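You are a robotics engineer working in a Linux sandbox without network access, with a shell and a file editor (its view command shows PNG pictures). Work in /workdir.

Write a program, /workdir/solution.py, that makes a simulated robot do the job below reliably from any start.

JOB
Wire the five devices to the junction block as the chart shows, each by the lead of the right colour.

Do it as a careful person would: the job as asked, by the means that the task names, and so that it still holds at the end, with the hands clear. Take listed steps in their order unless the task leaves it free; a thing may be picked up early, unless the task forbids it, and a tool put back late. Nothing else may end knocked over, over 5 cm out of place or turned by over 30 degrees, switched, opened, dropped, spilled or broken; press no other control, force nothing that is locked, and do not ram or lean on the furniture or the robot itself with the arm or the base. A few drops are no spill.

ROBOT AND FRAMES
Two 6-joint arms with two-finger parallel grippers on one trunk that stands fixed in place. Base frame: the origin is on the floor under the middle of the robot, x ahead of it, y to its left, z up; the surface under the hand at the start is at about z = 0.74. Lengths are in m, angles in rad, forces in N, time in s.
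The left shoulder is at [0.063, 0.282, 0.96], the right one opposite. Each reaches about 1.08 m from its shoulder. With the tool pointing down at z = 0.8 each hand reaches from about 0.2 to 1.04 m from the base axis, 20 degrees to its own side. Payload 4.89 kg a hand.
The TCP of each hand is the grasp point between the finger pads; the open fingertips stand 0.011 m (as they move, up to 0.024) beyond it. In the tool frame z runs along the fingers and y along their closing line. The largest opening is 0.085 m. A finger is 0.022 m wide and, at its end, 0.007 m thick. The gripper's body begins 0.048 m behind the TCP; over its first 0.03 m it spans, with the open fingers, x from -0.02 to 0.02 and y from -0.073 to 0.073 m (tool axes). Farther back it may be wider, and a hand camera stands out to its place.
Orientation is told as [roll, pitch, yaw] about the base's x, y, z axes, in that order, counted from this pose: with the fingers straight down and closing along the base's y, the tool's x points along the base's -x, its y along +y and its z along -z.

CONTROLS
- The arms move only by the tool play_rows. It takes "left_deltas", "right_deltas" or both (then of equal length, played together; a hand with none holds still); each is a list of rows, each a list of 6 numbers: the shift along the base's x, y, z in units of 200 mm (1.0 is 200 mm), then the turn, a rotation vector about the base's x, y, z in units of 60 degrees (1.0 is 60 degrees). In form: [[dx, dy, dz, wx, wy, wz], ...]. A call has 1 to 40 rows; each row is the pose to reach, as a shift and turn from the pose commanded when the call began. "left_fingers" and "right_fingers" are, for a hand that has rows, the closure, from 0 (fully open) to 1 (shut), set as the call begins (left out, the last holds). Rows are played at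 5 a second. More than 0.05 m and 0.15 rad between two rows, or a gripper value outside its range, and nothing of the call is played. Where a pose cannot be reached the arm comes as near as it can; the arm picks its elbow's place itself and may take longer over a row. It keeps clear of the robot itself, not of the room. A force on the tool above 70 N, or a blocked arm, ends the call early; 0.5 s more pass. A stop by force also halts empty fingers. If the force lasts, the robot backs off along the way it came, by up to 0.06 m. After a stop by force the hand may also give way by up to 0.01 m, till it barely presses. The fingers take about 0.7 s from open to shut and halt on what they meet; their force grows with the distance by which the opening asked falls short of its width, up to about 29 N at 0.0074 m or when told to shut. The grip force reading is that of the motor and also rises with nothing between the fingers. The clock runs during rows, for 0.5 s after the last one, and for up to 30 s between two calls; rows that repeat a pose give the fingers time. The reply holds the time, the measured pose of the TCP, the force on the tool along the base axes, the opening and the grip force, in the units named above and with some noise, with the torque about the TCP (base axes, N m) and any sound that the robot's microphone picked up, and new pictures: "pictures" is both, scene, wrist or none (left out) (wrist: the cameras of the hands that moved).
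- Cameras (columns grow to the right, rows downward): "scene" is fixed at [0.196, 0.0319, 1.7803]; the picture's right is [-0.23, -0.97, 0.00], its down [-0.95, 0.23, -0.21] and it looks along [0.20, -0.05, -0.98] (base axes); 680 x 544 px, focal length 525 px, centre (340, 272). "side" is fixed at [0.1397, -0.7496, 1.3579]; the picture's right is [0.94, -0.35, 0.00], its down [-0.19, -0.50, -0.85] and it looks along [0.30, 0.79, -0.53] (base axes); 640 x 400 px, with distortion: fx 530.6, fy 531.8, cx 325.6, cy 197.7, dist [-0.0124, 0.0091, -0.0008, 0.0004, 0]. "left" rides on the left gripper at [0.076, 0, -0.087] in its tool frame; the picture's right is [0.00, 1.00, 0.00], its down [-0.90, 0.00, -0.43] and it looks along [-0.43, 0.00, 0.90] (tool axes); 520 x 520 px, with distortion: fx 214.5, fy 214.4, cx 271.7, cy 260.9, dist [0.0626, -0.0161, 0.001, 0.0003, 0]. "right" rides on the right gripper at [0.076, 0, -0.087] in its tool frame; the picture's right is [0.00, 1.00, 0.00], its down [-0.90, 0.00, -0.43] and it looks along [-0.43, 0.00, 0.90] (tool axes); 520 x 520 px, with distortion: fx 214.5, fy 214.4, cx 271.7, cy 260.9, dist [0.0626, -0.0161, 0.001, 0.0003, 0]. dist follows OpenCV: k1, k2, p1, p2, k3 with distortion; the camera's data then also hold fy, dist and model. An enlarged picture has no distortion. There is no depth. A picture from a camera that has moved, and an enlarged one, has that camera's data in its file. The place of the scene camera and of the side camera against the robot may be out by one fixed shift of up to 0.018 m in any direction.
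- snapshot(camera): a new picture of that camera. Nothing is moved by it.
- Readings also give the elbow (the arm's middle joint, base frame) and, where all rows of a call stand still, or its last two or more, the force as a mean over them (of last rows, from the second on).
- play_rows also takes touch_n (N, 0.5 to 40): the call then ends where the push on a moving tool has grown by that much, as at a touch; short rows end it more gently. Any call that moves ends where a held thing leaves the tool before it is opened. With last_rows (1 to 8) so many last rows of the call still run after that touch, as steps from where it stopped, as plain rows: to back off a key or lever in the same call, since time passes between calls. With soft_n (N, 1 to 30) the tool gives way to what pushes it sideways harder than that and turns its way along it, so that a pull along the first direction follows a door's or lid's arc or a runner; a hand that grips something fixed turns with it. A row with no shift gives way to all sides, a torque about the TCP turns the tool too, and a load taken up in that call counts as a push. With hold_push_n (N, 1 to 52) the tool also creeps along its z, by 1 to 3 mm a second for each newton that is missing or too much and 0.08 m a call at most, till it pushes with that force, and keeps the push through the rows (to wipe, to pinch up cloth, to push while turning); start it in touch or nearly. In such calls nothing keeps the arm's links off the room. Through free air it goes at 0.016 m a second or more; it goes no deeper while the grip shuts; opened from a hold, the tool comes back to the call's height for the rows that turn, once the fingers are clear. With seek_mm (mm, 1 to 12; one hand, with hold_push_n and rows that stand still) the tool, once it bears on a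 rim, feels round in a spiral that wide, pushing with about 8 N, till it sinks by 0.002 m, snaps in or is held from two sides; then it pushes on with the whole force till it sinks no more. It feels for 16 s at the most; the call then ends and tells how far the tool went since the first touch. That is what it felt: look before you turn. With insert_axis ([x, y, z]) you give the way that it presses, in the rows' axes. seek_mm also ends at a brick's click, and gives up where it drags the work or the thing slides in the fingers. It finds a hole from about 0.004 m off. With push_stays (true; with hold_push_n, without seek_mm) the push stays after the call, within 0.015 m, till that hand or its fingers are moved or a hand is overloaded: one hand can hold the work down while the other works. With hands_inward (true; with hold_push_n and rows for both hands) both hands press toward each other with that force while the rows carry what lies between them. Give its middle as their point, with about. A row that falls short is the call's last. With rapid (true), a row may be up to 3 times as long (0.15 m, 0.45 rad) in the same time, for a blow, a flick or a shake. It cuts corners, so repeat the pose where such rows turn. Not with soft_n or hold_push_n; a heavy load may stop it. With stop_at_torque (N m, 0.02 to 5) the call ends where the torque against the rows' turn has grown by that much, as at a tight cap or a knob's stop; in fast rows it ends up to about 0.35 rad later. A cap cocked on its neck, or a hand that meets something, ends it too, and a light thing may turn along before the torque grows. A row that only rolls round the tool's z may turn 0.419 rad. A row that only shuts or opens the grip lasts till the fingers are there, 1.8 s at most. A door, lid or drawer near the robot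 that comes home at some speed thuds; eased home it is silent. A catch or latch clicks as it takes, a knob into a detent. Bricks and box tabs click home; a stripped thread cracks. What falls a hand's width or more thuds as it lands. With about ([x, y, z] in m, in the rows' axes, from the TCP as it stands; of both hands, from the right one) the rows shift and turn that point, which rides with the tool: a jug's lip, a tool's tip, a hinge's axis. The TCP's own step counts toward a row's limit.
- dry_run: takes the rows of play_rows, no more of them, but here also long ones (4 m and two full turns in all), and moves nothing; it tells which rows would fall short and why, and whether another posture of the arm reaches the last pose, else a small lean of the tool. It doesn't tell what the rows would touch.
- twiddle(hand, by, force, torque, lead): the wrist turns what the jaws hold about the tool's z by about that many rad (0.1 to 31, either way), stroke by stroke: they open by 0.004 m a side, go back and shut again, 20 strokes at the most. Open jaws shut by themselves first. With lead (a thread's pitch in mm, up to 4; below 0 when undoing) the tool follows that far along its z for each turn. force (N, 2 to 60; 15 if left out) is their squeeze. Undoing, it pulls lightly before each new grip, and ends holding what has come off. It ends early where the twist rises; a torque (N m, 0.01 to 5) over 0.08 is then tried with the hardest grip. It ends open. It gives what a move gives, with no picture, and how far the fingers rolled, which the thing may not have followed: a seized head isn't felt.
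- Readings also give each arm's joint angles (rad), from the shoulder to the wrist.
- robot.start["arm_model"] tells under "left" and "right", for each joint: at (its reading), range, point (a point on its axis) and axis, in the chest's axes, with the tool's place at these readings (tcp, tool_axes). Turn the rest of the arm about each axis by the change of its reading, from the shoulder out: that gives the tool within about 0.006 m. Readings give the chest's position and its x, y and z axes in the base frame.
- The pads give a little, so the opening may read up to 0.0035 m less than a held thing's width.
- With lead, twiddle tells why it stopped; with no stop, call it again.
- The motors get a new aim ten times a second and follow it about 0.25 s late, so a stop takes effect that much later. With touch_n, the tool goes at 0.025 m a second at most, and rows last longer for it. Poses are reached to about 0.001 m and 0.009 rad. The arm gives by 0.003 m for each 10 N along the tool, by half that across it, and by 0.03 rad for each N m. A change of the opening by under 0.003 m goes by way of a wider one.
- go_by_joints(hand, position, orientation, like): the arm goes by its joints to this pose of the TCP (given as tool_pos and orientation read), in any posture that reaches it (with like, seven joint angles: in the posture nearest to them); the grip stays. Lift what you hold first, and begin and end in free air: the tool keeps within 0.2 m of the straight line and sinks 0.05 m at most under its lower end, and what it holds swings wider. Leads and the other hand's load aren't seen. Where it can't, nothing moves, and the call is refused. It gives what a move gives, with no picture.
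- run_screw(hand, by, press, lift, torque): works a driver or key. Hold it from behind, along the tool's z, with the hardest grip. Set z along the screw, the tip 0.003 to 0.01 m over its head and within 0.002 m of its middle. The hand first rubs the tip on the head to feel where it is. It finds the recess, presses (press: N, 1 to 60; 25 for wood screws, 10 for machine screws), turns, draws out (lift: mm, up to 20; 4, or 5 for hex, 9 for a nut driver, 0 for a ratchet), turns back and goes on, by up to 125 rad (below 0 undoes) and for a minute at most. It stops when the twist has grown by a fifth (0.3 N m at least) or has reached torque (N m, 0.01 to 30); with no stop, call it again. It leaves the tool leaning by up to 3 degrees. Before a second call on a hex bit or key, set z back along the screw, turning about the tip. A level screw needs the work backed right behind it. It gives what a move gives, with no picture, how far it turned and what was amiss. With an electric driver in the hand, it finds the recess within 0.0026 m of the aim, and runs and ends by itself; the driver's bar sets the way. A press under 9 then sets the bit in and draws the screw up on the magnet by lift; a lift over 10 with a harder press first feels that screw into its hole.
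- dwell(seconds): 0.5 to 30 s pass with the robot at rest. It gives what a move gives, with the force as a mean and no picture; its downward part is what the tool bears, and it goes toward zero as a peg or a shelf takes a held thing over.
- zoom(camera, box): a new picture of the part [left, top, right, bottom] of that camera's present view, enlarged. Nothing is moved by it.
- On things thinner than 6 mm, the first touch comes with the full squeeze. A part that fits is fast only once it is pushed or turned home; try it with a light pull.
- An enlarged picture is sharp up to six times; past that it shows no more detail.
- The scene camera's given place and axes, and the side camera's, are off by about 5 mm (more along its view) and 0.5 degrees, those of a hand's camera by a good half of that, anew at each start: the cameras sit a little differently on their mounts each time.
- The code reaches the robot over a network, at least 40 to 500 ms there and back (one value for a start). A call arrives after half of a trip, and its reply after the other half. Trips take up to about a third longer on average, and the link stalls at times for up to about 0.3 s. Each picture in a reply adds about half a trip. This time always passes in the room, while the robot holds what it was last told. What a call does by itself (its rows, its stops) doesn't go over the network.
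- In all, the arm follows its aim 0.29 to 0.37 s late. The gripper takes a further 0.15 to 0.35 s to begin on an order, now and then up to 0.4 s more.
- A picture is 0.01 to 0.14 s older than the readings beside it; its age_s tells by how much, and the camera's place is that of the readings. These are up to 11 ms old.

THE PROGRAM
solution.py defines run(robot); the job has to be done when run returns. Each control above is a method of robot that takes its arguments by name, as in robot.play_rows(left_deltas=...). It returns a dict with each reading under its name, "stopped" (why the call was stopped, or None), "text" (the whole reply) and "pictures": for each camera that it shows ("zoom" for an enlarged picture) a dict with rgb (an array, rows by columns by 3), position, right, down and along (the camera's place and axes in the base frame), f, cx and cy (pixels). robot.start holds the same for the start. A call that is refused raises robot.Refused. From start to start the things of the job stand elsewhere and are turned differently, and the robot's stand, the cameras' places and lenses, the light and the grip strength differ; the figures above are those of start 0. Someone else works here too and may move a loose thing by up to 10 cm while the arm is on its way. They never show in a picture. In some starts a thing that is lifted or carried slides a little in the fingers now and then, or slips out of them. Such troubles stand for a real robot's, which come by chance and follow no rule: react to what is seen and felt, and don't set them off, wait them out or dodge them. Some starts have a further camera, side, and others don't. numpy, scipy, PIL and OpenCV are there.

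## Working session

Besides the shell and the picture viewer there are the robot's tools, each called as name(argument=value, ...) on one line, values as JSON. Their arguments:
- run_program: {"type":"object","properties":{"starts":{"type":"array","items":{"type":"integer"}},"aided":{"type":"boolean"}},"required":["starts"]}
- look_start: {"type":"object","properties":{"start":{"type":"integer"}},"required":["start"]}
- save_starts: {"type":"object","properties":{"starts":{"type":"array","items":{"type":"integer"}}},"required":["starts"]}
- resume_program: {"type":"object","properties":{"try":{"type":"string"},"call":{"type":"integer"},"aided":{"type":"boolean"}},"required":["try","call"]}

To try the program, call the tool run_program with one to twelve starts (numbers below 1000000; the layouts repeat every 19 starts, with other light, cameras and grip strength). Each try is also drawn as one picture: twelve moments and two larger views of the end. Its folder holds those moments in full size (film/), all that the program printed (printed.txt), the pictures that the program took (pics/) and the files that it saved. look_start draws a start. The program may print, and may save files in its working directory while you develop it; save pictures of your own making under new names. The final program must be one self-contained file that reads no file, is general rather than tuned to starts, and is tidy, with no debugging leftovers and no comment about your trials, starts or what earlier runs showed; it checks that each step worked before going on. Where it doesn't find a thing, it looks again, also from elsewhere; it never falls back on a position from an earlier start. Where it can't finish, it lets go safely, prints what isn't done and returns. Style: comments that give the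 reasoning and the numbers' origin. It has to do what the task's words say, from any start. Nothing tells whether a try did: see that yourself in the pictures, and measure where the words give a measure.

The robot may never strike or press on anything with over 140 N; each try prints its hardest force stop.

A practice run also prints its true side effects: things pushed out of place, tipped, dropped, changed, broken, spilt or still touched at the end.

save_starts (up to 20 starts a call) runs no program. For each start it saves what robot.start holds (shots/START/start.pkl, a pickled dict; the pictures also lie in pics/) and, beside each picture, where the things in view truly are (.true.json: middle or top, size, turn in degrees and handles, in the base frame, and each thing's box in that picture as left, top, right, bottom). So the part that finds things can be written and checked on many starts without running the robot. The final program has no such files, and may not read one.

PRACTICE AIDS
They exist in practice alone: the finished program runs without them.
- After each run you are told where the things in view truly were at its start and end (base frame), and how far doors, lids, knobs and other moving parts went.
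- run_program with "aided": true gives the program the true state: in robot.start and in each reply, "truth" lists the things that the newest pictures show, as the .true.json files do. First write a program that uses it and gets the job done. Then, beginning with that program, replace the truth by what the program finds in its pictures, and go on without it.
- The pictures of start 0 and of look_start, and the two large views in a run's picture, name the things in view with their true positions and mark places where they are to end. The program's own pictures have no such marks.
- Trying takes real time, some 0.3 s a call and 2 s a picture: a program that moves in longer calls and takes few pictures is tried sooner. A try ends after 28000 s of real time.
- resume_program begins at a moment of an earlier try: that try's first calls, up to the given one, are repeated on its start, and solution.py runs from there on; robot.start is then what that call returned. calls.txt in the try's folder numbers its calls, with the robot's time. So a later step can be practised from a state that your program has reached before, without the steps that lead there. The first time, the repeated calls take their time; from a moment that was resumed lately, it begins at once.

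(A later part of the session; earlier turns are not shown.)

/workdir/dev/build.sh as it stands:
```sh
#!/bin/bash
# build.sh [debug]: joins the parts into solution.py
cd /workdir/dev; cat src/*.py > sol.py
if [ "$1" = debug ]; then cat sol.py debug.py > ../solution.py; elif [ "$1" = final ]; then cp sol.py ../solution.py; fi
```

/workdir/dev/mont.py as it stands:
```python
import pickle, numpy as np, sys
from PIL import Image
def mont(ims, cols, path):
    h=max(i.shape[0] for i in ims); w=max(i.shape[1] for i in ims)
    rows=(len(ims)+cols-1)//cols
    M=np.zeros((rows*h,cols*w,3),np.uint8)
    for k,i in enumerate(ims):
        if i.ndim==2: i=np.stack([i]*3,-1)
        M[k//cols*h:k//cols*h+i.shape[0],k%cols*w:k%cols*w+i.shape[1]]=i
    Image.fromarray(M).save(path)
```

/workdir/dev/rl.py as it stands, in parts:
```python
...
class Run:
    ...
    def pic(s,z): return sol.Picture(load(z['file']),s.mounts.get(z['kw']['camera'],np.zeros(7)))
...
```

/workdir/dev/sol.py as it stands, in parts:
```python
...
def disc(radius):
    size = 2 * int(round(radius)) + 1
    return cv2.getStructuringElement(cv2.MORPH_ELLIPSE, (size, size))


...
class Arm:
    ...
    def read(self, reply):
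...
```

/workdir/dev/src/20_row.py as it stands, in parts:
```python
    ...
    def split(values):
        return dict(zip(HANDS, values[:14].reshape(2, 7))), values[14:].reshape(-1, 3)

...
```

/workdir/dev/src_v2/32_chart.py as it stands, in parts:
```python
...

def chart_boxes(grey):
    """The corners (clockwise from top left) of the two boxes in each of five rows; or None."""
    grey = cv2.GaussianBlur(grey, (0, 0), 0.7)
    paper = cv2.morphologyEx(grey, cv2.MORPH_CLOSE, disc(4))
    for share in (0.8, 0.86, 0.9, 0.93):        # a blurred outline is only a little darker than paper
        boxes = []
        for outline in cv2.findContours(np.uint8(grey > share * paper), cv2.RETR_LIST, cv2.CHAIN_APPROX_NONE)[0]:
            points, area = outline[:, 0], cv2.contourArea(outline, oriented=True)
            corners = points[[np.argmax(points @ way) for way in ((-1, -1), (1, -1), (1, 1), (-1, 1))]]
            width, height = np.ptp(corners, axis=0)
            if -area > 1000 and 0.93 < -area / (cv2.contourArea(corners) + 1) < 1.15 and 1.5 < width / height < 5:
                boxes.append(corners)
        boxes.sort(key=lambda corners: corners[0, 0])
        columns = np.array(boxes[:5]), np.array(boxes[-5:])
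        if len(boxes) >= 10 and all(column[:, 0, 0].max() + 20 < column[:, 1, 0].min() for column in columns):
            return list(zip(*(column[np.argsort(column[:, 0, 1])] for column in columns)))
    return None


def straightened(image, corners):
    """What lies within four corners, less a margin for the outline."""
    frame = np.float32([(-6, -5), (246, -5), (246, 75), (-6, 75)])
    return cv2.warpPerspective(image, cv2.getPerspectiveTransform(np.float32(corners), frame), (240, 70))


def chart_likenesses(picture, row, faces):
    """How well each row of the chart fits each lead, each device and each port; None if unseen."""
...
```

```bash
cd /workdir/dev && cat src/45_grips.py
```

```text
# ------------------------------------------------------------------ where to take hold

HEEL = np.array([0.011, 0.0, 0.024])    # the fingertips' edge that is lowest when the hand leans back
FINGER = 0.007                          # a fingertip's thickness
# The openings that are read with a barrel and with a cable between the pads, which give a little.
ON_PLUG, ON_CABLE = (0.012, 0.0155), (0.0012, 0.007)
# With less lean the gripper's body meets the tall devices; with more, the pads hold too little.
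LEAN = 0.42
# The middle of a held plug's barrel in the tool's axes: 7 mm ahead of the heel, 6.3 mm above it.
HELD = HEEL + np.array([0.007, 0.0, 0.0063]) @ Pose(np.zeros(3), 0, LEAN).axes


class Grip:
    """A place for the open fingers on the table, on either side of something round.

    Each finger keeps the widest gap that leaves it clear of other leads. crowding tells how much
    of them is still under or between the fingers: 0 is nothing, 1 is all over.
    """

    def __init__(self, view, clutter, point, yaw, lean, radius):
        axis, side = heading(yaw), np.cross(UP, heading(yaw))
        point = np.array([point[0], point[1], view.row.table + CABLE_R])
        gaps, self.crowding = [], 0.0
        for sign in (1, -1):
            aside = radius + np.arange(0.002, 0.0145, 0.001)
            under = view.at(clutter, point + np.linspace(-0.011, 0.011, 12)[:, None, None] * axis
                            + sign * aside[:, None] * side).mean(0)
            costs = {gap: np.sort(under[aside < radius + gap + FINGER + 0.0015])[-3:].mean()
                     for gap in (0.0055, 0.0035, 0.002)}
            gaps.append(min(costs, key=lambda gap: costs[gap] - 10 * gap))
            self.crowding = max(self.crowding, costs[gaps[-1]])
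        self.opening = 2 * radius + sum(gaps)
        heel = point - 0.007 * axis + (gaps[0] - gaps[1]) / 2 * side
        heel[2] = view.row.table + 0.0007
        self.pose = placed(HEEL, heel, yaw, lean)
        self.room = view.row.clearance(self.pose.points(hand_outline(self.opening)))


def plug_grip(view, plug, most_crowding):
    """The grip on a plug's barrel; None if the row or another lead is in the way."""
    grip = Grip(view, view.clutter(plug.colour, plug), plug.centre, plug.yaw, LEAN, BARREL_R)
    covered = view.covered(plug.colour, plug.points(patch(np.arange(-0.018, 0.01, 0.001), (0,), BARREL_R)))
    note(f"   {plug.colour} plug", plug.centre, round(plug.yaw, 2), "score", round(plug.score, 2), "room", round(grip.room, 3), "crowding", round(grip.crowding, 2), "covered", covered.sum())
    return grip if grip.room > 0.004 and grip.crowding < most_crowding and covered.sum() < 3 else None


def cable_grip(view, clutter, point, yaw, turn):
    """A pinch of a cable that runs along yaw, with the hand turned by turn against it."""
    return Grip(view, clutter, point, wrap(yaw + turn), 0.12, CABLE_R + 0.014 * abs(np.sin(turn)))


class FreeEnd:
    """The end of a lead that has to be laid elsewhere before its plug can be taken.

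    points run along its cable from the free plug on, yaws are their headings toward it, and beyond
    is the cable's length up to it. If that plug is not in sight (it may hang over the edge), the
    cable is traced from the other plug.
    """

    def __init__(self, view, colour, plug=None):
        self.view, self.row, self.colour, self.plug = view, view.row, colour, plug
        self.anchors = [self.row.seat(k) + BOOT_END * self.row.inward for k in self.row.holding(colour)]
        if plug:
            self.points, yaws = view.trace(colour, plug.points([BOOT_END, 0, 0]), plug.yaw + np.pi)
            self.yaws = yaws + np.pi
            self.beyond = 0.005 * np.arange(len(yaws))
        else:
            start = view.pictures[0].onto_level(self.anchors[0], self.row.table)
            points, yaws = view.trace(colour, start, self.row.yaw + np.pi)
            self.points, self.yaws = points[::-1], yaws[::-1]
            self.beyond = np.maximum(CABLE_LENGTH - 0.005 * np.arange(len(yaws))[::-1], 0)
        self.clutter = view.clutter(colour, plug, self.points[:30])
        self.spots, self.spot_costs = view.spots(self.clutter)

    def retreat(self, i):
        """How far the lead must be drawn back to get the end beyond point i from under others."""
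        if not self.plug:
            return 0.0
        along = np.arange(BOOT_END, BARREL_END, 0.001)
        points = np.vstack([self.plug.points(patch(along, (0,), BARREL_R)), self.points[:i]])
        from_tip = PIN_END - np.append(along, BOOT_END - self.beyond[:i])
        covered = from_tip[self.view.covered(self.colour, points)]
        return covered.max() + 0.005 if len(covered) and covered.max() < 0.08 else 0.0

    def landings(self, i):
        """Ways to lay the plug down when point i is held: (cost, swing, the point's top, its end).

        The cable is stiff and the table slippery, so what is beyond the pinch keeps its shape.
        """
        row, pinch = self.row, self.points[i]
        plug = self.plug or Plug(self.colour, pinch + (self.beyond[i] - BOOT_END) * heading(self.yaws[i]),
                                 self.yaws[i])
        length = np.linalg.norm((plug.centre - pinch)[:2])
        costs = self.spot_costs + 0.6 * np.abs(np.linalg.norm(self.spots - plug.centre, axis=1) - 0.06)
        # The lead's other plug follows lengthwise like a trailer, so only a sideways step parts them.
        for other in self.view.plugs_of(self.colour):
            if other is not plug:
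                apart = other.local(self.spots)[:, 1] * np.sign(other.local(plug.centre)[1])
                costs = costs + 8 * np.clip(0.045 - apart, 0, 0.05)
        options = []
        for swing in np.arange(-2.0, 2.1, 0.25):
            rotation = Rotation.from_euler("z", swing)
            toward = rotation.apply(plug.centre - pinch) * [1, 1, 0]
            ends = self.spots - toward
            # Lifted by about its length the end hangs free; it is laid out as the hand comes down.
            tops = ends + max(1 - 0.07 / length, 0) * toward + 0.8 * length * UP
            cost = costs + 0.06 * abs(swing) + 0.3 * max(abs(wrap(plug.yaw + swing - row.yaw)) - 1.5, 0)
            for anchor in self.anchors:                 # 6 cm of slack are left toward the socket
                span = np.maximum(np.linalg.norm(ends - anchor, axis=1), np.linalg.norm(tops - anchor, axis=1))
                cost = cost + 20 * np.maximum(span - (CABLE_LENGTH - self.beyond[i] - 0.06), 0)
            rest = [pinch] if self.anchors else self.points     # a loose lead stays on the table
            depths = row.local(ends)[:, :1] + rotation.apply(np.subtract(rest, pinch)) @ row.inward
            cost = cost + 2 * (np.maximum(row.edge + 0.04 - depths.min(1), 0) + np.maximum(depths.max(1) + 0.06, 0))
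            options += [(cost[n], swing, tops[n], ends[n]) for n in np.argsort(cost)[:3]]
        return sorted(options, key=lambda option: option[0])

    def shifts(self):
        """All the ways to pinch the cable and lay the end on a clear spot."""
        for i in range(5, min(len(self.points) - 3, 60), 3):
            if (self.row.local(self.points[i])[0] < self.row.edge + 0.02
                    or self.anchors and self.beyond[i] > CABLE_LENGTH - 0.12):
                continue
            landings = self.landings(i)
            for turn in (0, 0.6, -0.6, np.pi, np.pi + 0.6, np.pi - 0.6):
                shift = Shift(self, i, turn, landings)
                if shift.way:
                    yield shift


class Shift:
    """A pinch of a free end's cable, and the way on which the hand then lays it down."""

    def __init__(self, end, i, turn, landings):
        self.colour, self.point, self.yaw, self.turn = end.colour, end.points[i], end.yaws[i], turn
        self.grip = grip = cable_grip(end.view, end.clutter, self.point, self.yaw, turn)
        self.way, pose = None, grip.pose
        if grip.room < 0.006:
            return
        back = max(end.retreat(i), 0.005)   # a lead that hangs over the edge is taut
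        # The nearer the pinch is to the plug, the surer the outcome; but it must hold no other lead.
        self.cost = 1.5 * end.beyond[i] + grip.crowding + 0.1 * abs(np.sin(turn)) + 0.02 * abs(pose.yaw) + back
        for cost, swing, top, landing in landings:
            # The pads have turned a cable that they met askew; that turn is taken back.
            yaw = pose.yaw + swing - wrap(2 * turn) / 2
            drawn = pose.shifted(0.004 * UP - back * heading(self.yaw))
            way = [drawn, drawn.shifted(0.016 * UP)]
            way += [placed(pose.local(self.point), point, yaw, pose.lean) for point in (top, landing + 0.006 * UP)]
            if all(end.row.clearance(step.points(hand_outline(0.01))) > 0.005
                   for step in steps([pose] + way, 0.05, 0.3)):
                self.way, self.cost = way, self.cost + cost
                self.info = (i, round(turn, 1), round(back, 3), round(grip.crowding, 2), round(cost, 2), swing)  # note(
                return
```

```bash
cd /workdir/dev && cat src/50_job.py; cat debug.py
```

```text
# ------------------------------------------------------------------ the job

class Stuck(Exception):
    """The job can't go on."""


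class Job:
    def __init__(self, robot):
        self.sounds = set()
        self.arms = [Arm(robot, hand, self.sounds) for hand in HANDS]
        self.arm = self.arms[1]
        self.row = None
        self.faces = {}                         # pictures of the row's front: the hand that took each
        self.wiring = {}                        # colour: the numbers of its two sockets
        self.seats = {}                         # socket's number: the arm that saw its plug home, and where
        self.proud = set()                      # sockets whose plugs stood out at the last look
        self.failures = dict.fromkeys(TINTS, 0)     # rounds since a plug of that colour went in
        self.lead = None                        # the colour that is being wired
        self.chance = np.random.default_rng(0)

    # ---- moving about

    def park(self):
        rest = Pose((0.3, 0.62 * self.arm.side, 1.1))
        if np.linalg.norm(self.arm.pose.position - rest.position) > 0.02:
            self.go(rest, OPEN, rest=0)

    def use(self, arm):
        """Only one arm at a time is over the table."""
        if arm is not self.arm:
            self.park()
        self.arm = arm

    def go(self, target, opening=None, rest=2):
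        """Move to a pose by the lowest way on which the hand keeps clear of the row."""
        arm, way = self.arm, [target]
        if self.row:
            outline = hand_outline(max(arm.width, opening or 0))
            if opening and self.row.clearance(arm.pose.points(outline)) < 0.005:
                arm.move([arm.pose.raised_to(self.row.table + 0.2)], rest=0)    # no room to open here
            rooms = [self.row.clearance(pose.points(outline)) for pose in (arm.pose, target)]
            for height in (0.0, 0.12, 0.16, 0.21, 0.33):
                z = self.row.table + height
                way = [arm.pose.raised_to(z), target.raised_to(z), target]
                if all(self.row.clearance(pose.points(outline)) > min(*rooms, 0.025) - 0.001
                       for pose in steps([arm.pose] + way, 0.02, 0.15)):
                    break
        return arm.move(way, opening, rest=rest)

    def choose_arm(self, way):
        """Use an arm that reaches all these poses; False if neither does.

        A wrist turns 2 rad toward its own side at the most; else the nearer arm is the better.
        """
        yaw = way[0].yaw
        side = -yaw if abs(yaw) > 1.75 else np.mean([pose.position[1] for pose in way]) + 0.1 * self.arm.side
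        for arm in sorted(self.arms, key=lambda arm: -side * arm.side):
            self.use(arm)
            if arm.reaches(way):
                return True
        return False

    # ---- looking

    def find_block(self):
        for arm, x, y in zip(self.arms * 2, (0.42, 0.42, 0.48, 0.36), (0, 0, 0.1, -0.1)):
            self.use(arm)
            self.go(Pose((x, y, 1.0), 0, 0.75), OPEN)
            ports = find_ports([arm.zoom(left, 50, 280) for left in (0, 240)])
            if ports is not None:
                return ports
        raise Stuck("the junction block is not to be seen")

    def survey(self):
        """Find the sockets, and with their help the errors of the two hand cameras."""
        ports = self.find_block()
        centre, left = ports.mean(0), unit((ports[0] - ports[-1]) * [1, 1, 0])
        yaw = np.arctan2(-left[0], left[1])
        for outer, turn in ((0.29, 0.52), (0.35, 0.3), (0.22, 0.65)):
            for arm in self.arms:
                self.use(arm)
                for along, way, lean in ((0.04, 1, 0.45), (0.0, -1, 0.85), (outer, 1, 0.85), (outer, -1, 0.45)):
                    target = centre + arm.side * along * left
                    self.go(viewpoint(target, 0.26, 0.3 + lean, yaw + arm.side * way * turn, lean))
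                    self.faces[arm.look(target, 270)] = arm.hand
            ports = fit_sockets(self.faces, ports)[1]
            devices = find_device_sockets(self.faces, ports)
            first = int(((devices - centre) @ left > 0).sum())
            mounts, sockets, miss = fit_sockets(self.faces, np.insert(devices, first, ports, 0))
            note("row", *sockets[[0, 4, -1]], round(miss, 5))
            if len(devices) == len(TINTS) and miss < 0.0005:    # a good fit misses by 0.2 mm
                for arm in self.arms:
                    arm.mount = mounts[arm.hand]
                self.row = Row(sockets, first)
                return
        raise Stuck("the five devices' sockets are not to be made out")

    def read_chart(self):
        """Look at the chart over the block, from other places too till each row is read beyond doubt."""
        row = self.row
        for arm, along in zip(self.arms[::-1] * 3, (0, 0, -0.1, 0.1, -0.2, 0.2)):
            self.use(arm)
            self.go(placed(CAMERA, row.point(-0.16, along, 0.34), row.yaw, 0.9), OPEN)
            wide = arm.zoom(50, 20, 420)
            for picture in (arm.look(chart_middle(wide, 0.36), 300), wide):
                tables = chart_likenesses(picture, row, self.faces)
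                note("chart", tables and [(table.argmax(1), np.diff(np.sort(table))[:, -1].min().round(2)) for table in tables])
                # The right match leads the next by 0.2 or more, and no two rows name the same thing.
                if tables and all(np.diff(np.sort(table))[:, -1].min() > 0.08
                                  and len(set(table.argmax(1))) == len(table) for table in tables):
                    for lead, device, port in zip(*(table.argmax(1) for table in tables)):
                        self.wiring[list(TINTS)[lead]] = sorted((row.devices[device], row.ports[port]))
                    return
        raise Stuck("the chart is not to be read")

    def overview(self, along=0.0):
        if along:
            self.use(self.arms[along < 0])
        self.go(Pose(self.row.point(-0.17, along, 0.34), self.row.yaw, 0.1), OPEN)
        middle = self.row.point(-0.2, along, 0)
        return TableView([self.arm.zoom(left, 15, 280) for left in (0, 240)], self.row,
                         middle - [0.24, 0.55, 0], middle + [0.24, 0.55, 0], 0.001)

    def close_view(self, point, yaw):
        """A look from straight above, where the height of a thing does not shift its place."""
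        self.go(viewpoint(point, 0.29, 0.0, yaw, 0.0), OPEN)
        return TableView([self.arm.look(point, 130)], self.row, point - 0.09, point + 0.09, 0.0005)

    def inspect(self, k):
        """How far the plug in socket k stands out; None if the socket is empty."""
        seat = self.row.seat(k)
        for turn in (0, 0.3, -0.3):             # a cable may be in the way
            self.go(viewpoint(seat, 0.26, 0.6, self.row.yaw + turn, 0.25))
            out = seated_plug(self.arm.look(seat, 87), seat, self.row.yaw)
            if out is not None:
                return out
        return None

    # ---- handling

    def take(self, pose, opening, widths, squeeze=0.0):
        """Lower the fingers to this pose and shut them; True if they hold something that wide."""
        arm = self.arm
        pose = Pose(pose.position, arm.pose.yaw + wrap(pose.yaw - arm.pose.yaw), pose.lean)
        self.go(pose.shifted(0.05 * UP), opening, rest=1)
        arm.move([pose.shifted(0.022 * UP)], rest=1)
        arm.move([pose], step=0.002, rest=2, touch_n=4)
        high = arm.pose.position[2] - pose.position[2]
        if high < 0.005:                    # a cable under a fingertip keeps it 3 mm up
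            arm.grip(squeeze)
        note("   take high", round(high, 4), "width", arm.width)
        if high < 0.005 and arm.holds(widths):
            return True
        self.let_go(opening)
        return False

    def let_go(self, opening=0.022):
        self.arm.relax()
        self.arm.grip(opening)
        self.arm.move([self.arm.pose.shifted(-0.06 * self.arm.pose.axes[:, 2])], step=0.02, rest=0)

    def socket_for(self, plug, view):
        """The left plug of a pair goes to the left socket, so that the cable gets no twist."""
        free = [k for k in self.wiring[plug.colour] if k not in self.row.filled]
        others = [other for other in view.plugs_of(plug.colour) if other is not plug]
        return free[-1] if others and plug.local(others[0].centre)[1] > 0 else free[0]

    def connect(self, plug, view):
        """Take a plug and put it in. False if it lies so that it can't be taken."""
        # A cable next to the plug is mostly just pushed aside; that is risked once shifts have failed.
        crowding = min(0.35 + 0.2 * (self.failures[plug.colour] - 1), 0.85)
        k, grip = self.socket_for(plug, view), plug_grip(view, plug, crowding + 0.15)
        ready = placed(HELD, self.row.seat(k) - 0.02 * self.row.inward, self.row.yaw, LEAN)
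        if not grip or not self.choose_arm([grip.pose.shifted(0.15 * UP), grip.pose, ready]):
            return False
        close = self.close_view(plug.centre, plug.yaw)
        near = [other for other in close.plugs_of(plug.colour)
                if np.linalg.norm(other.centre - plug.centre) < 0.012 and other.axis @ plug.axis > 0.8]
        if not near:                        # someone has moved it, or it is not to be made out there
            note("   gone")
            return self.failures[plug.colour] % 2 == 1
        grip = plug_grip(close, near[0], crowding)
        if not grip:
            return False
        if not self.take(grip.pose, grip.opening, ON_PLUG):
            return self.failures[plug.colour] % 2 == 1
        held = self.arm.pose.local(near[0].centre) * [1, 0, 1]
        self.arm.move([self.arm.pose.shifted(0.06 * UP)], step=0.02, rest=0)
        if self.insert(k, held):
            self.let_go()
            self.row.filled[k] = plug.colour
            self.seats[k] = self.arm, self.inspect(k)
            self.failures[plug.colour] = 0
            if self.seats[k][1] is None:
                del self.row.filled[k]
        elif self.arm.width > ON_CABLE[0]:
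            self.lay_down(view, plug)
        return True

    def insert(self, k, held):
        """Carry the held plug to socket k and push it in till it clicks."""
        arm, row, lean = self.arm, self.row, LEAN
        self.go(placed(held, row.seat(k) - 0.06 * row.inward + 0.03 * UP, row.yaw, lean))
        if not arm.holds(ON_PLUG):
            note("   lost", arm.width)
            return False
        expected = arm.pose.points(held)
        centre, pitch, score = held_plug(arm.look(expected, 90), expected, arm.pose.yaw)
        note("   to", k, "held", 1000 * (centre - expected), round(pitch, 3), round(score, 2))
        if score < 0.45 or not -0.45 < pitch < 0.1:
            return False
        # The picture is good to 1 mm and 0.02 rad, like the grasp: only a clear difference counts.
        if abs(pitch) < 0.05 and np.linalg.norm(centre - expected) < 0.003:
            centre, pitch = expected, 0.0
        pin = centre + COLLAR_END * (np.cos(pitch) * heading(arm.pose.yaw) + np.sin(pitch) * UP)
        home = placed(arm.pose.local(pin) * [1, 0, 1], row.sockets[k], row.yaw, lean - min(pitch, 0))
        if row.clearance(home.points(hand_outline(arm.width))) < 0.001:
            note("   no room")
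            return False
        ready = home.shifted(-0.018 * row.inward)
        arm.move([ready], step=0.02, rest=2)
        self.sounds.discard("snap")
        self.push(home, 15)
        if "snap" not in self.sounds and (home.position - arm.pose.position) @ row.inward < 0.006:
            self.push(home, 20)
        if "snap" not in self.sounds and arm.holds(ON_PLUG):    # the pin is on the rim: feel for the hole
            arm.stay(5, hold_push_n=17, seek_mm=4, insert_axis=row.inward.tolist())
            note("   sought", arm.width, arm.force, arm.pose.position - home.position, self.sounds)
            arm.relax()
        if "snap" not in self.sounds:
            arm.move([arm.pose.shifted(-0.025 * row.inward)], step=0.003)
            return False
        return True

    def push(self, home, force):
        """The latch takes at 12 N at the most, and at about 25 N the plug slides in the pads."""
        if self.arm.holds(ON_PLUG):
            self.arm.move([home.shifted(0.01 * self.row.inward)], step=0.001, rest=2, touch_n=force)
        note("   pushed", self.arm.width, self.arm.force, self.arm.pose.position - home.position, self.sounds)

    def lay_down(self, view, plug):
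        """Put a plug that is badly held on a clear spot nearby, to be taken anew."""
        spots, costs = view.spots(view.clutter(plug.colour, plug))
        spot = spots[np.argmin(costs + 2 * np.linalg.norm(spots - self.arm.pose.position, axis=1))]
        pose = placed(HELD, spot + 0.008 * UP, self.row.yaw, LEAN)
        note("   lay down", spot)
        self.arm.move([self.arm.pose.shifted(0.03 * UP - 0.02 * self.row.inward)], step=0.02, rest=0)
        self.go(pose.shifted(0.04 * UP), rest=0)
        self.arm.move([pose], step=0.005, touch_n=4)
        self.let_go()

    def shift(self, ends):
        """Pinch the cable of one of these free ends, and lay that end on a clear spot."""
        # What has not helped is not done over and over: chance plays a growing part in the choice.
        noise = 0.06 * (self.failures[self.lead] - 1)
        shifts = sorted((shift for end in ends for shift in end.shifts()),
                        key=lambda shift: shift.cost + noise * self.chance.random())
        for _ in range(15):
            if not shifts:
                break
            best = shifts[0]
            if self.choose_arm([best.grip.pose.shifted(0.15 * UP), best.grip.pose] + best.way):
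                return self.carry_out(best)
            shifts = [shift for shift in shifts
                      if shift.turn != best.turn or np.linalg.norm(shift.point - best.point) > 0.04]
        note("   no pinch")

    def carry_out(self, shift):
        arm, point = self.arm, shift.point
        note("   shift", shift.info, round(shift.cost, 2), shift.grip.pose.values[:4], "->", shift.way[-1].values[:4], "top", round(shift.way[2].position[2], 3))
        for _ in range(2):                  # a cable that arches up is not where it seemed from aside
            view = self.close_view(point, shift.grip.pose.yaw)
            found = view.on_cable(shift.colour, point, shift.yaw)
            if not found:
                note("   no cable there")
                return
            point, off = found[0], np.linalg.norm(found[0] - point)
            if off < 0.012:
                break
        course = point + np.outer([-0.02, 0.02], heading(found[1]))
        grip = cable_grip(view, view.clutter(shift.colour, None, course), point, shift.yaw, shift.turn)
        note("   close", round(grip.room, 3), round(grip.crowding, 2), point - shift.point)
        if grip.room > 0.002 and self.take(grip.pose, grip.opening, ON_CABLE, 0.001):
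            low, high = (pose.shifted(grip.pose.position - shift.grip.pose.position) for pose in shift.way[:2])
            # A latch lets go at 9 N, so a lead that has caught on another is brought back.
            if not arm.move([low, high] + shift.way[2:], step=0.005, touch_n=4) and arm.holds(ON_CABLE):
                arm.move([arm.pose.shifted(0.3 * (high.position - arm.pose.position)), low], step=0.02)
            self.let_go(0.018)

    # ---- the work, step by step

    def check_row(self):
        """Look at every plug that was put in, and press home those that have been drawn out a bit."""
        row = self.row
        self.sounds.discard("pop")
        for k in sorted(row.filled, key=lambda k: (self.seats[k][0] is not self.arm, k)):
            arm, seat = self.seats[k]
            self.use(arm)
            home = placed(HELD, row.seat(k), row.yaw, LEAN)
            self.proud.add(k)
            for presses_left in (3, 2, 1, 0):
                out = self.inspect(k)
                note("   check", k, out, seat)
                if out is None:
                    del row.filled[k]
                if out is None or out - seat < 0.0007:      # two looks at a plug differ by 0.5 mm at most
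                    self.proud.discard(k)
                    break
                if presses_left and self.take(home.shifted(-out * row.inward), 0.022, ON_PLUG):
                    self.push(home, 17)
                    self.let_go()

    def unwired(self):
        return [colour for colour in self.wiring if len(self.row.holding(colour)) < 2]

    def urgency(self, colour, view):
        """Leads are wired from the row outward, since each one comes to lie on those farther out.

        One that is begun is finished first, unless another may slide off the table or it won't go.
        """
        depths = [self.row.local(plug.centre)[0] for plug in view.plugs_of(colour)] or [self.row.edge + 0.03]
        begun = bool(self.row.holding(colour))
        at_edge = not begun and min(depths) < self.row.edge + 0.025
        return max(depths) + (begun or colour == self.lead) + 2 * at_edge - 3 * (self.failures[colour] // 7)

    def work_on(self, colour, view):
        """One step with this lead: put a plug in, or else lay it so that it can be taken."""
        row = self.row
        if not view.plugs_of(colour):
            end = FreeEnd(view, colour) if row.holding(colour) else None
            if not end or row.local(end.points[0])[0] > row.edge + 0.02:        # not over the edge
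                sides = (self.overview(along) for along in (0.3 * self.arm.side, -0.3 * self.arm.side))
                view = next((side for side in sides if side.plugs_of(colour)), view)
            if not view.plugs_of(colour):
                return self.shift([end] if end else [])
        plugs = sorted(view.plugs_of(colour), key=lambda plug: -row.local(plug.centre)[0])
        if not any(self.connect(plug, view) for plug in plugs):
            self.shift([FreeEnd(view, colour, plug) for plug in plugs])

    def wire(self):
        """Ten rounds would do if every plug lay free; the rest are for shifting leads and for slips."""
        self.row.edge = self.overview().near_edge()
        note("edge", self.row.edge)
        for _ in range(50):
            view = self.overview()
            self.lead = max(self.unwired(), key=lambda colour: self.urgency(colour, view))
            self.failures[self.lead] += 1
            note("ROUND", _, self.lead, self.failures[self.lead], "clock", self.arm.robot.clock)
            self.work_on(self.lead, view)
            if "pop" in self.sounds or not self.unwired():
                self.check_row()
            if not self.unwired():
                return
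        self.check_row()

    def withdraw(self):
        """Set down whatever is still in the hand, and take the arm away."""
        arm = self.arm
        if self.row and arm.holds((ON_CABLE[0], ON_PLUG[1])):
            depth, along, _ = self.row.local(arm.pose.position)
            arm.relax()
            arm.move([Pose(self.row.point(min(depth, -0.08), along, 0.03), arm.pose.yaw, arm.pose.lean)],
                     step=0.005, touch_n=4)
            self.let_go()
        self.park()

    def undone(self):
        if not self.wiring:
            return ["no lead is wired"]
        return ([f"the {colour} lead has {len(self.row.holding(colour))} of its 2 plugs in" for colour in self.unwired()]
                + [f"a {self.row.filled[k]} plug may not be quite home" for k in self.proud if k in self.row.filled])


def run(robot):
    job = Job(robot)
    try:
        job.survey()
        job.read_chart()
        job.wire()
    except (Stuck, robot.Refused) as trouble:
        print("Stopped:", trouble)
    finally:
        job.withdraw()
    print("Not done: " + "; ".join(job.undone()) if job.undone() else "All five devices are wired as the chart shows.")


# ---- development aids
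import pickle
np.set_printoptions(precision=4, suppress=True, linewidth=200)
_LOG = []
_NOTES = []


def note(*a):
    _NOTES.append(f"{len(_LOG):4d} " + " ".join(str(x) for x in a))


class _Spy:
    def __init__(self, robot):
        self.robot, self.start, self.n = robot, robot.start, 0
        self.Refused, self.clock = robot.Refused, 0

    def __getattr__(self, name):
        def call(**kw):
            r = getattr(self.robot, name)(**kw)
            self.n += 1
            self.clock = r.get("clock", self.clock)
            if r.get("heard"):
                note("      heard", self.n, r["heard"])
            if r.get("stopped"):
                note("      stopped", self.n, str(r["stopped"])[:90])
            if name == "dry_run" and "fall short" in r["text"]:
                note("      dry", r["text"][:200].replace("\n", " "))
            e = {k: v for k, v in r.items() if k not in ("pictures", "text", "arm_model")}
            e["pictures"] = {k: {a: b for a, b in p.items() if a != "rgb"} for k, p in (r.get("pictures") or {}).items()}
            _LOG.append((self.n, name, kw, e))
            return r
        return call


_run, _job_init = run, Job.__init__
_JOBS = []


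def _init(self, robot):
    _job_init(self, robot)
    _JOBS.append(self)


Job.__init__ = _init


def run(robot):
    try:
        _run(_Spy(robot))
    finally:
        job = _JOBS[-1]
        open("notes.txt", "w").write("\n".join(_NOTES) + "\n")
        pickle.dump(dict(log=_LOG, sockets=job.row and job.row.sockets, mounts={a.hand: a.mount for a in job.arms}), open("log.pkl", "wb"))


_wire = Job.wire


def wire(self):
    if PROBE:
        for k in (0, 6, 11, 12):
            seat = self.row.seat(k)
            self.go(viewpoint(seat, 0.26, 0.6, self.row.yaw, 0.25))
            note("empty", k, seated_plug(self.arm.look(seat, 87), seat, self.row.yaw))
    _wire(self)
    self.overview()


Job.wire = wire
PROBE = True
```

```bash
cd /workdir/dev && cat t_chart.py rl.py t_log.py t_tr.py t_plan.py; ls ../runs; ls ../runs/015_start50 ../runs/015_start50/pics | head -40
```

```text
from rl import *
np.set_printoptions(precision=2)
R=Run('014_start1');R6=Run('014_start6')
for r in (R,R6):
    p=r.pic(r.z[10]);print(sol.chart_middle(p,0.36), r.row.centre)
    for blur in (0,0.7,1.0):
      for fr in (r,Run('013_start2'),Run('013_start8')):
        p=r.pic(r.z[10])
        if blur: p.rgb=cv2.GaussianBlur(p.rgb,(0,0),blur)
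        L=sol.chart_likenesses(p,fr.row,[fr.pic(z) for z in fr.z[2:10]])
        if L is None: print(blur,None);continue
        print(blur,[(t.argmax(1).tolist(),np.sort(t,1)[:,-1].min().round(2),(np.sort(t,1)[:,-1]-np.sort(t,1)[:,-2]).round(2)) for t in L])
"""run log access"""
from geo import *
import sol,sys
sol.note=print
np.set_printoptions(precision=4,suppress=True,linewidth=200)
class Run:
    def __init__(s,name):
        s.dir=glob.glob(f'../runs/{name}')[0]
        d=pickle.load(open(s.dir+'/log.pkl','rb'));s.log=d['log'];s.mounts=d['mounts'];s.sockets=d['sockets']
        s.row=sol.Row(s.sockets,3) if s.sockets is not None else None
        fs=sorted(glob.glob(s.dir+'/pics/*zoom.png'),key=lambda f:int(f.split('/')[-1].split('_')[0]))
        z=[e for e in s.log if e[1]=='zoom']
        s.z=[dict(n=i+1,file=f,kw=e[2],r=e[3],size=e[2]['box'][2]-e[2]['box'][0]) for f,(i,e) in zip(fs,[(i,e) for i,e in enumerate(s.log) if e[1]=='zoom'])]
    def pic(s,z): return sol.Picture(load(z['file']),s.mounts.get(z['kw']['camera'],np.zeros(7)))
    def overviews(s):
        o=[z for z in s.z[10:] if z['size']==280]
        return list(zip(o[::2],o[1::2]))
    def view(s,pair):
        m=s.row.point(-0.2,0,0)
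        return sol.TableView([s.pic(z) for z in pair],s.row,m-[0.24,0.55,0],m+[0.24,0.55,0],0.001)
def plan(im): return np.ascontiguousarray(np.clip(im,0,255).astype(np.uint8).transpose(1,0,2)[::-1,::-1])
if __name__=='__main__':
    R=Run(sys.argv[1]);ims=[]
    ov=R.overviews();sel=[int(a) for a in sys.argv[2:]] or range(min(len(ov),15))
    for i in sel:
        pair=ov[i]
        m=R.row.point(-0.2,0,0)
        pts=sol.grid(m+[0.23,0.5,0.004],(0,-1,0),(-1,0,0),625,290,0.0016)
        im=np.zeros((290,625,3),np.uint8)
        for z in pair:
            p=R.pic(z);h=p.holds(pts,1);im[h]=np.clip(p.sample(pts)[h]*1.3,0,255)
        cv2.putText(im,f"{i} n={pair[0]['n']}",(4,280),0,0.55,(0,255,0),1);ims.append(im)
    mont(ims,3,'../v/a.png')
from rl import *
R=Run(sys.argv[1]);lo,hi=int(sys.argv[2]),int(sys.argv[3])
for n,nm,kw,r in R.log[lo-1:hi]:
    if nm=='play_rows':
        h='left' if 'left_deltas' in kw else 'right'
        print(n,h[0],r[h+'_tool_pos'],np.round(r[h+'_orientation'],2),'F',r[h+'_wrist_force'],r[h+'_grip_width'],len(kw[h+'_deltas']),kw.get('touch_n',''),str(r.get('stopped') or '')[11:110],r.get('heard') or '',r['clock'], r[h+'_joint angles'] if len(sys.argv)>4 else '')
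    else: print(n,nm,kw.get('box',''))
from rl import *
R=Run(sys.argv[1]);col=sys.argv[2];lo,hi=int(sys.argv[3]),int(sys.argv[4])
for n,nm,kw,r in R.log[lo:hi]:
    if nm=='zoom': print(n,r.get('clock'),[t['centre'] for t in r.get('truth',[]) if t['name']==col+' plug'])
from rl import *
import time
R=Run(sys.argv[1]);ov=R.overviews();R.row.edge=-0.345
ims=[]
for a in sys.argv[2:]:
    i,colour,*f=a.split(':');R.row.filled=eval('{'+f[0].replace('=',':')+'}') if f else {}
    t=time.time();v=R.view(ov[int(i)]);t1=time.time()-t
    plugs=v.plugs_of(colour)
    for p in plugs: sol.plug_grip(v,p,0.5)
    t=time.time();ends=[sol.FreeEnd(v,colour,p) for p in plugs] or [sol.FreeEnd(v,colour)]
    S=sorted((s for e in ends for s in e.shifts()),key=lambda s:s.cost);print(a,len(S),round(t1,1),round(time.time()-t,1),[(s.info,round(s.cost,2)) for s in S[:2]])
    im=np.clip(v.rgb*1.3,0,255).astype(np.uint8).copy()
    P=lambda x:tuple(np.round(((x-v.origin)[:2])/v.res).astype(int).tolist())
    for s,c in zip(S[:1],((255,0,255),)):
        loc=s.grip.pose.local(s.point);pts=[s.point]+[w.points(loc) for w in s.way]
        for p,q in zip(pts,pts[1:]): cv2.line(im,P(p),P(q),c,1)
        cv2.circle(im,P(s.point),4,c,1);y=s.yaw+s.info[-1]
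        cv2.arrowedLine(im,P(pts[-1]),P(pts[-1]+(0.05+0.005*s.info[0])*sol.heading(y)),(0,255,255),2)
    ims.append(plan(im)[:,150:-150].copy())
mont(ims,2,'../v/a.png')
002_start0
003_start0
004_start3
005_start0
006_start0
007_start0
008_start19
008_start20
008_start21
008_start22
008_start23
008_start24
008_start25
008_start26
008_start27
008_start28
009_start0
010_start0
010_start1
010_start6
011_start6
012_start6
013_start0
013_start1
013_start2
013_start3
013_start6
013_start8
014_start1
014_start6
015_start42
015_start43
015_start45
015_start47
015_start48
015_start49
015_start50
015_start51
015_start52
015_start53
015_start54
015_start55
016_start47
../runs/015_start50:
calls.txt
film
film.png
log.pkl
notes.txt
pics
printed.txt
solution.py

../runs/015_start50/pics:
000_left.json
000_left.png
000_right.json
000_right.png
000_scene.json
000_scene.png
000_side.json
000_side.png
004_zoom.json
004_zoom.png
005_zoom.json
005_zoom.png
008_zoom.json
008_zoom.png
010_zoom.json
010_zoom.png
013_zoom.json
013_zoom.png
015_zoom.json
015_zoom.png
019_zoom.json
019_zoom.png
022_zoom.json
022_zoom.png
025_zoom.json
025_zoom.png
027_zoom.json
027_zoom.png
030_zoom.json
```

```bash
cd /workdir/dev && cat > t_chart2.py <<'EOF'
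from rl import *
def chart_pics(R):
    out=[]
    for i,z in enumerate(R.z):
        if z['size']==420:
            out.append(z)
            if i+1<len(R.z) and R.z[i+1]['size']==300: out.append(R.z[i+1])
    return out
if __name__=='__main__':
    ims=[]
    for d in sorted(glob.glob('../runs/015_*')):
        R=Run(d.split('/')[-1]);zs=chart_pics(R);print(d,len(zs))
        im=np.ascontiguousarray(R.pic(zs[1]).rgb[::-1,::-1]).astype(np.uint8)
        print(im.shape)
        im=cv2.resize(im,(480,480),interpolation=cv2.INTER_AREA);cv2.putText(im,d[-2:],(4,20),0,0.7,(255,0,0),2);ims.append(im)
    mont(ims,4,'../v/a.png')
EOF
python3 t_chart2.py; cat geo.py
```

```text
../runs/015_start42 2
(520, 520, 3)
../runs/015_start43 4
(520, 520, 3)
../runs/015_start45 2
(520, 520, 3)
../runs/015_start47 4
(520, 520, 3)
../runs/015_start48 2
(520, 520, 3)
../runs/015_start49 2
(520, 520, 3)
../runs/015_start50 12
(520, 520, 3)
../runs/015_start51 2
(520, 520, 3)
../runs/015_start52 2
(520, 520, 3)
../runs/015_start53 2
(520, 520, 3)
../runs/015_start54 2
(520, 520, 3)
../runs/015_start55 2
(520, 520, 3)
import json, numpy as np, cv2, glob, pickle
from PIL import Image
from mont import mont
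def load(f):
    p=json.load(open(f.replace('.png','.json')))
    p={k:(np.array(v) if isinstance(v,list) else v) for k,v in p.items()}
    p['rgb']=np.array(Image.open(f).convert('RGB')); return p
def proj(p,X):
    X=np.asarray(X,float); d=X-p['position']
    x=d@p['right']/(d@p['along']); y=d@p['down']/(d@p['along'])
    if 'dist' in p and p['dist'] is not None:
        k1,k2,p1,p2,k3=p['dist']; r2=x*x+y*y; s=1+k1*r2+k2*r2**2+k3*r2**3
        x,y=x*s+2*p1*x*y+p2*(r2+2*x*x), y*s+p1*(r2+2*y*y)+2*p2*x*y
    return np.stack([p['f']*x+p['cx'],p.get('fy',p['f'])*y+p['cy']],-1)
def rect(p,O,U,V,w,h,res):
    u,v=np.meshgrid(np.arange(w)*res,np.arange(h)*res)
    X=np.array(O)+u[...,None]*np.array(U)+v[...,None]*np.array(V)
    q=proj(p,X).astype(np.float32)
    return cv2.remap(p['rgb'],q[...,0],q[...,1],cv2.INTER_CUBIC)
def ray(p,uv):
    K=np.array([[p['f'],0,p['cx']],[0,p.get('fy',p['f']),p['cy']],[0,0,1]])
    n=cv2.undistortPoints(np.array(uv,float).reshape(-1,1,2),K,p.get('dist'))[0,0]
    d=n[0]*p['right']+n[1]*p['down']+p['along']; return d/np.linalg.norm(d)
def tri(obs):
    A=np.zeros((3,3));b=np.zeros(3)
    for p,uv in obs:
        d=ray(p,uv);M=np.eye(3)-np.outer(d,d);A+=M;b+=M@p['position']
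    return np.linalg.solve(A,b)
```

View /workdir/v/a.png

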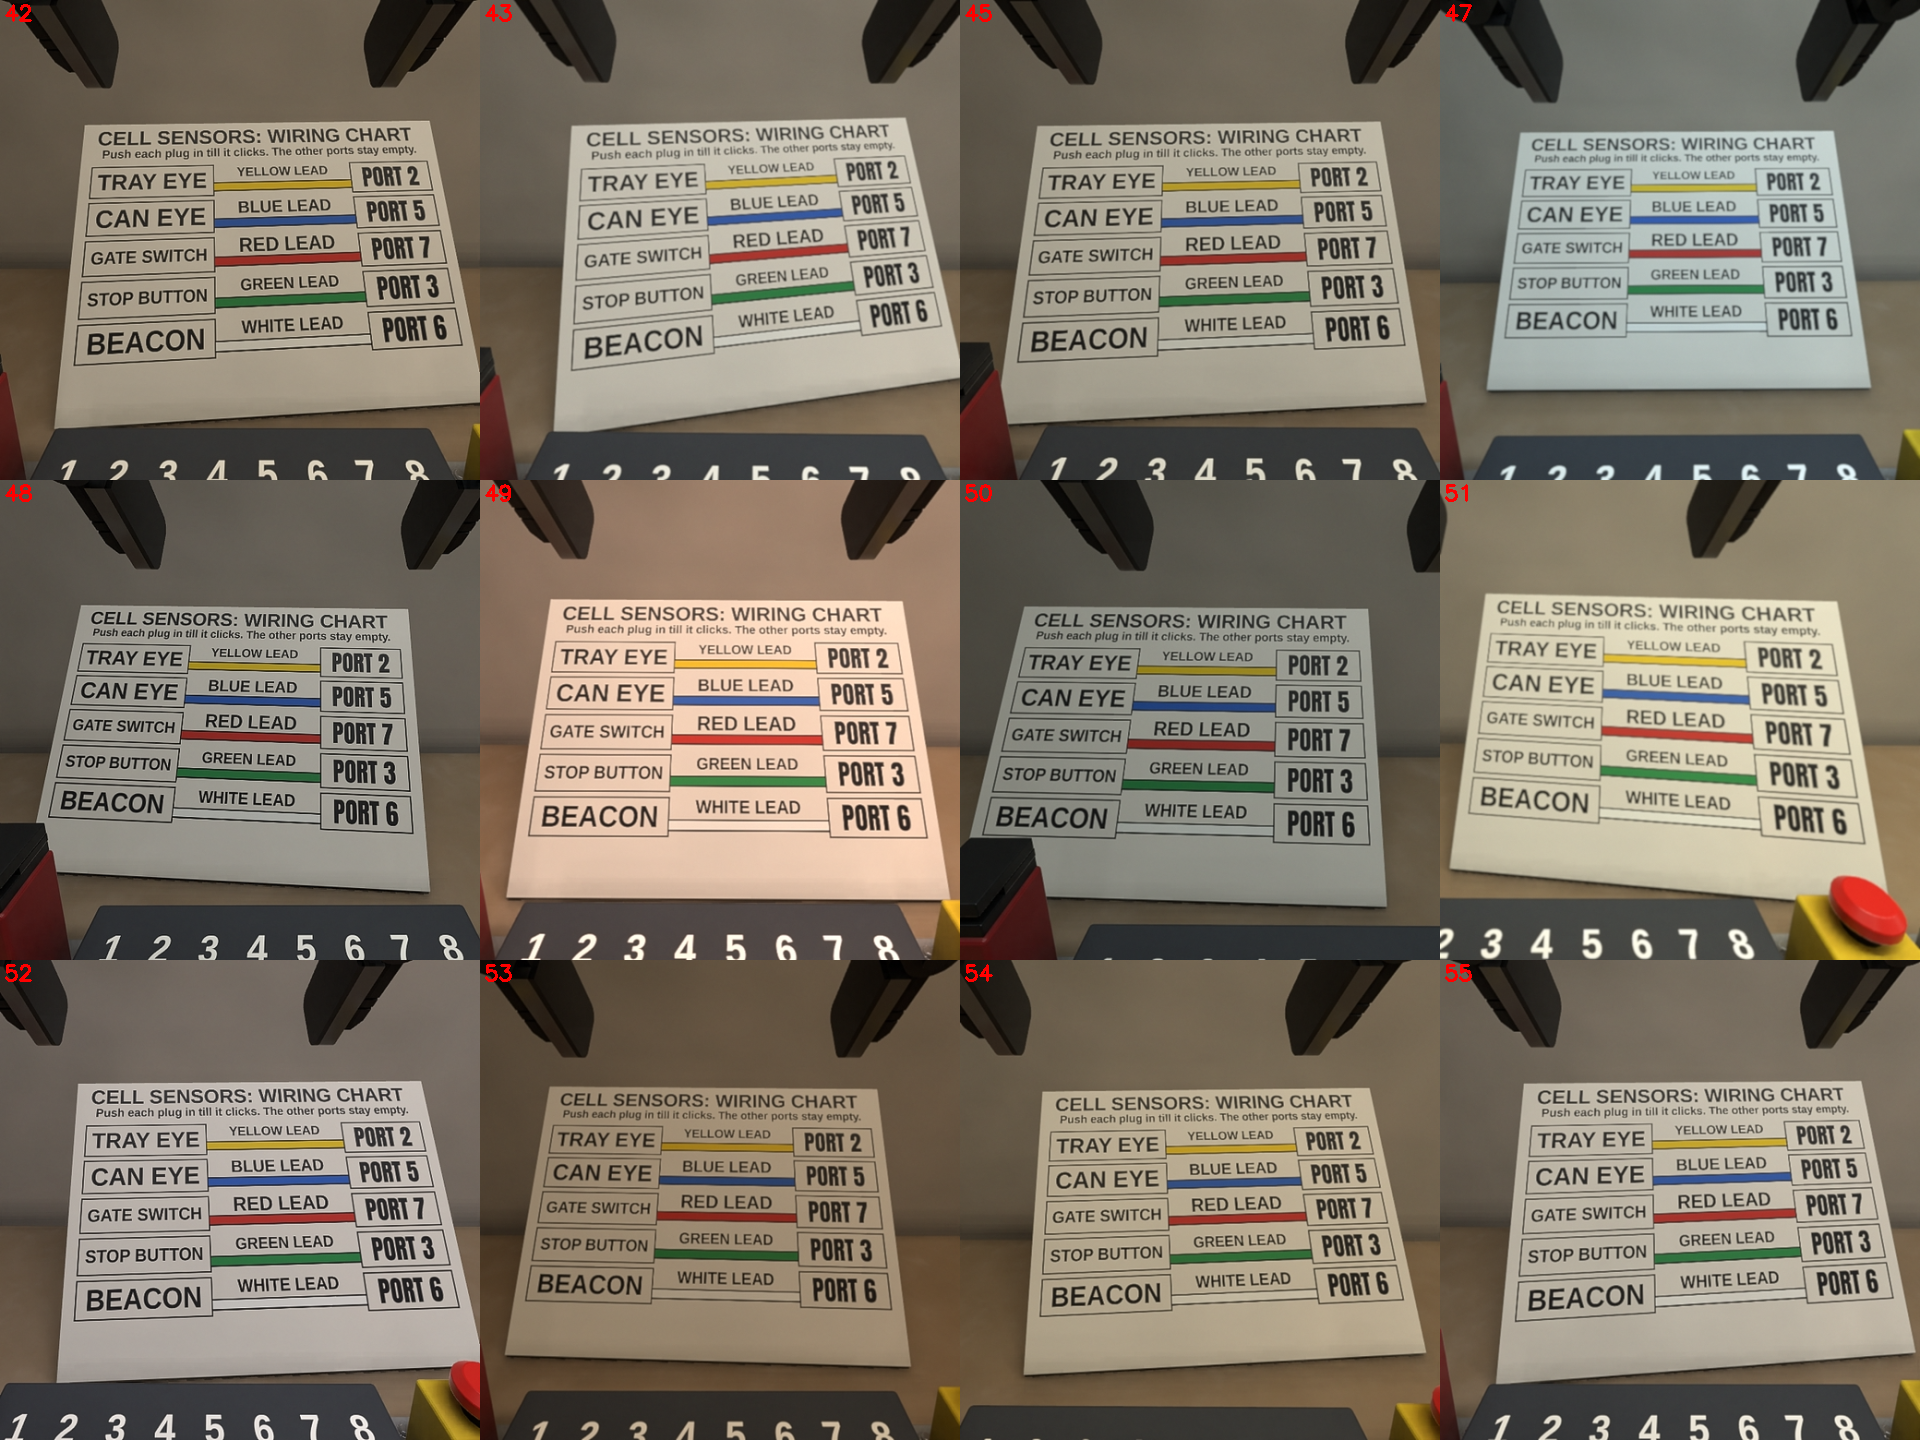

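```bash
cd /workdir/dev && python3 - <<'EOF'
s=open('src/32_chart.py').read()
a=s.index('def chart_boxes');b=s.index('def straightened')
new='''def chart_boxes(grey):
    """The corners (clockwise from top left) of the two boxes in each of five rows; or None."""
    grey = cv2.GaussianBlur(grey, (0, 0), 0.7)
    paper = cv2.morphologyEx(grey, cv2.MORPH_CLOSE, disc(10))   # wider than the leads' bars
    boxes = []
    for share in (0.7, 0.8, 0.86, 0.9, 0.93):       # a blurred outline is only a little darker than paper
        for outline in cv2.findContours(np.uint8(grey > share * paper), cv2.RETR_LIST, cv2.CHAIN_APPROX_NONE)[0]:
            points = outline[:, 0]
            corners = points[[np.argmax(points @ way) for way in ((-1, -1), (1, -1), (1, 1), (-1, 1))]]
            area, width, height = cv2.contourArea(corners), *np.linalg.norm(np.diff(corners[:3], axis=0), axis=1)
            if (area > 500 and 1.8 < width / height < 5 and 0.85 < -cv2.contourArea(outline, True) / area < 1.15
                    and all(np.linalg.norm((corners - box).mean(0)) > height / 2 for box in boxes)):
                boxes.append(corners)
    boxes.sort(key=lambda corners: corners[0, 0])
    columns = np.array(boxes[:5]), np.array(boxes[-5:])
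    if len(boxes) < 10 or any(column[:, 0, 0].max() > column[:, 1, 0].min() for column in columns):
        return None
    return list(zip(*(column[np.argsort(column[:, 0, 1])] for column in columns)))


'''
open('src/32_chart.py','w').write(s[:a]+new+s[b:])
EOF
./build.sh; cat > t_chart3.py <<'EOF'
from t_chart2 import *
from multiprocessing import Pool
def one(d):
    R=Run(d.split('/')[-1]);zs=chart_pics(R);faces=[R.pic(z) for z in R.z[2:10]];out=[]
    for blur in (0,0.8):
      for z in zs:
        p=R.pic(z)
        if blur: p.rgb=cv2.GaussianBlur(p.rgb,(0,0),blur)
        try: L=sol.chart_likenesses(p,R.row,faces)
        except Exception as e: out.append('EXC');continue
        if L is None: out.append('None');continue
        ok=[t.argmax(1).tolist() for t in L]==[[0,1,2,3,4],[0,1,2,3,4],[1,4,6,2,5]]
        out.append(('' if ok else 'WRONG')+'%.2f'%min(np.diff(np.sort(t))[:,-1].min() for t in L))
      out.append('|')
    return d[-11:]+' '+' '.join(out)
if __name__=='__main__':
    for l in Pool(4).map(one,sorted(sum((glob.glob('../runs/'+a+'_*') for a in sys.argv[1:]),[]))): print(l)
EOF
python3 t_chart3.py 014 015; nproc
```

```text
/014_start1 0.24 | 0.24 |
/014_start6 0.22 | 0.25 |
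015_start42 0.21 0.20 | 0.21 0.21 |
015_start43 0.26 0.23 0.28 0.22 | None 0.26 0.24 0.26 |
015_start45 0.26 0.25 | 0.28 0.27 |
015_start47 0.25 0.25 0.25 0.23 | None 0.24 0.27 0.24 |
015_start48 0.21 0.20 | 0.07 0.21 |
015_start49 0.21 0.21 | 0.25 0.25 |
015_start50 0.20 0.21 None None None WRONG0.08 None None None None None None | None None None None None WRONG0.10 None None None None None None |
015_start51 0.24 0.23 | 0.18 0.23 |
015_start52 0.22 0.21 | 0.25 0.21 |
015_start53 0.24 0.25 | 0.24 0.21 |
015_start54 0.22 0.21 | 0.27 0.25 |
015_start55 0.25 0.23 | 0.20 0.25 |
2/workdir/dev/sol.py:564: RuntimeWarning: divide by zero encountered in scalar divide
  if (area > 500 and 1.8 < width / height < 5 and 0.85 < -cv2.contourArea(outline, True) / area < 1.15
/workdir/dev/sol.py:564: RuntimeWarning: divide by zero encountered in scalar divide
  if (area > 500 and 1.8 < width / height < 5 and 0.85 < -cv2.contourArea(outline, True) / area < 1.15
/workdir/dev/sol.py:564: RuntimeWarning: divide by zero encountered in scalar divide
  if (area > 500 and 1.8 < width / height < 5 and 0.85 < -cv2.contourArea(outline, True) / area < 1.15
```

```bash
cd /workdir/dev && cat > t_chart4.py <<'EOF'
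from t_chart2 import *
R=Run(sys.argv[1]);ims=[]
for z in chart_pics(R):
    im=np.ascontiguousarray(R.pic(z).rgb[::-1,::-1]);b=sol.chart_boxes(im.mean(-1));im=im.astype(np.uint8)
    for pair in b or []:
        for c in pair: cv2.polylines(im,[c],True,(255,0,0),1)
    ims.append(cv2.resize(im,(480,480)))
mont(ims,4,'../v/a.png')
EOF
python3 t_chart4.py 015_start50 2>/dev/null
```

```text
(no output)
```

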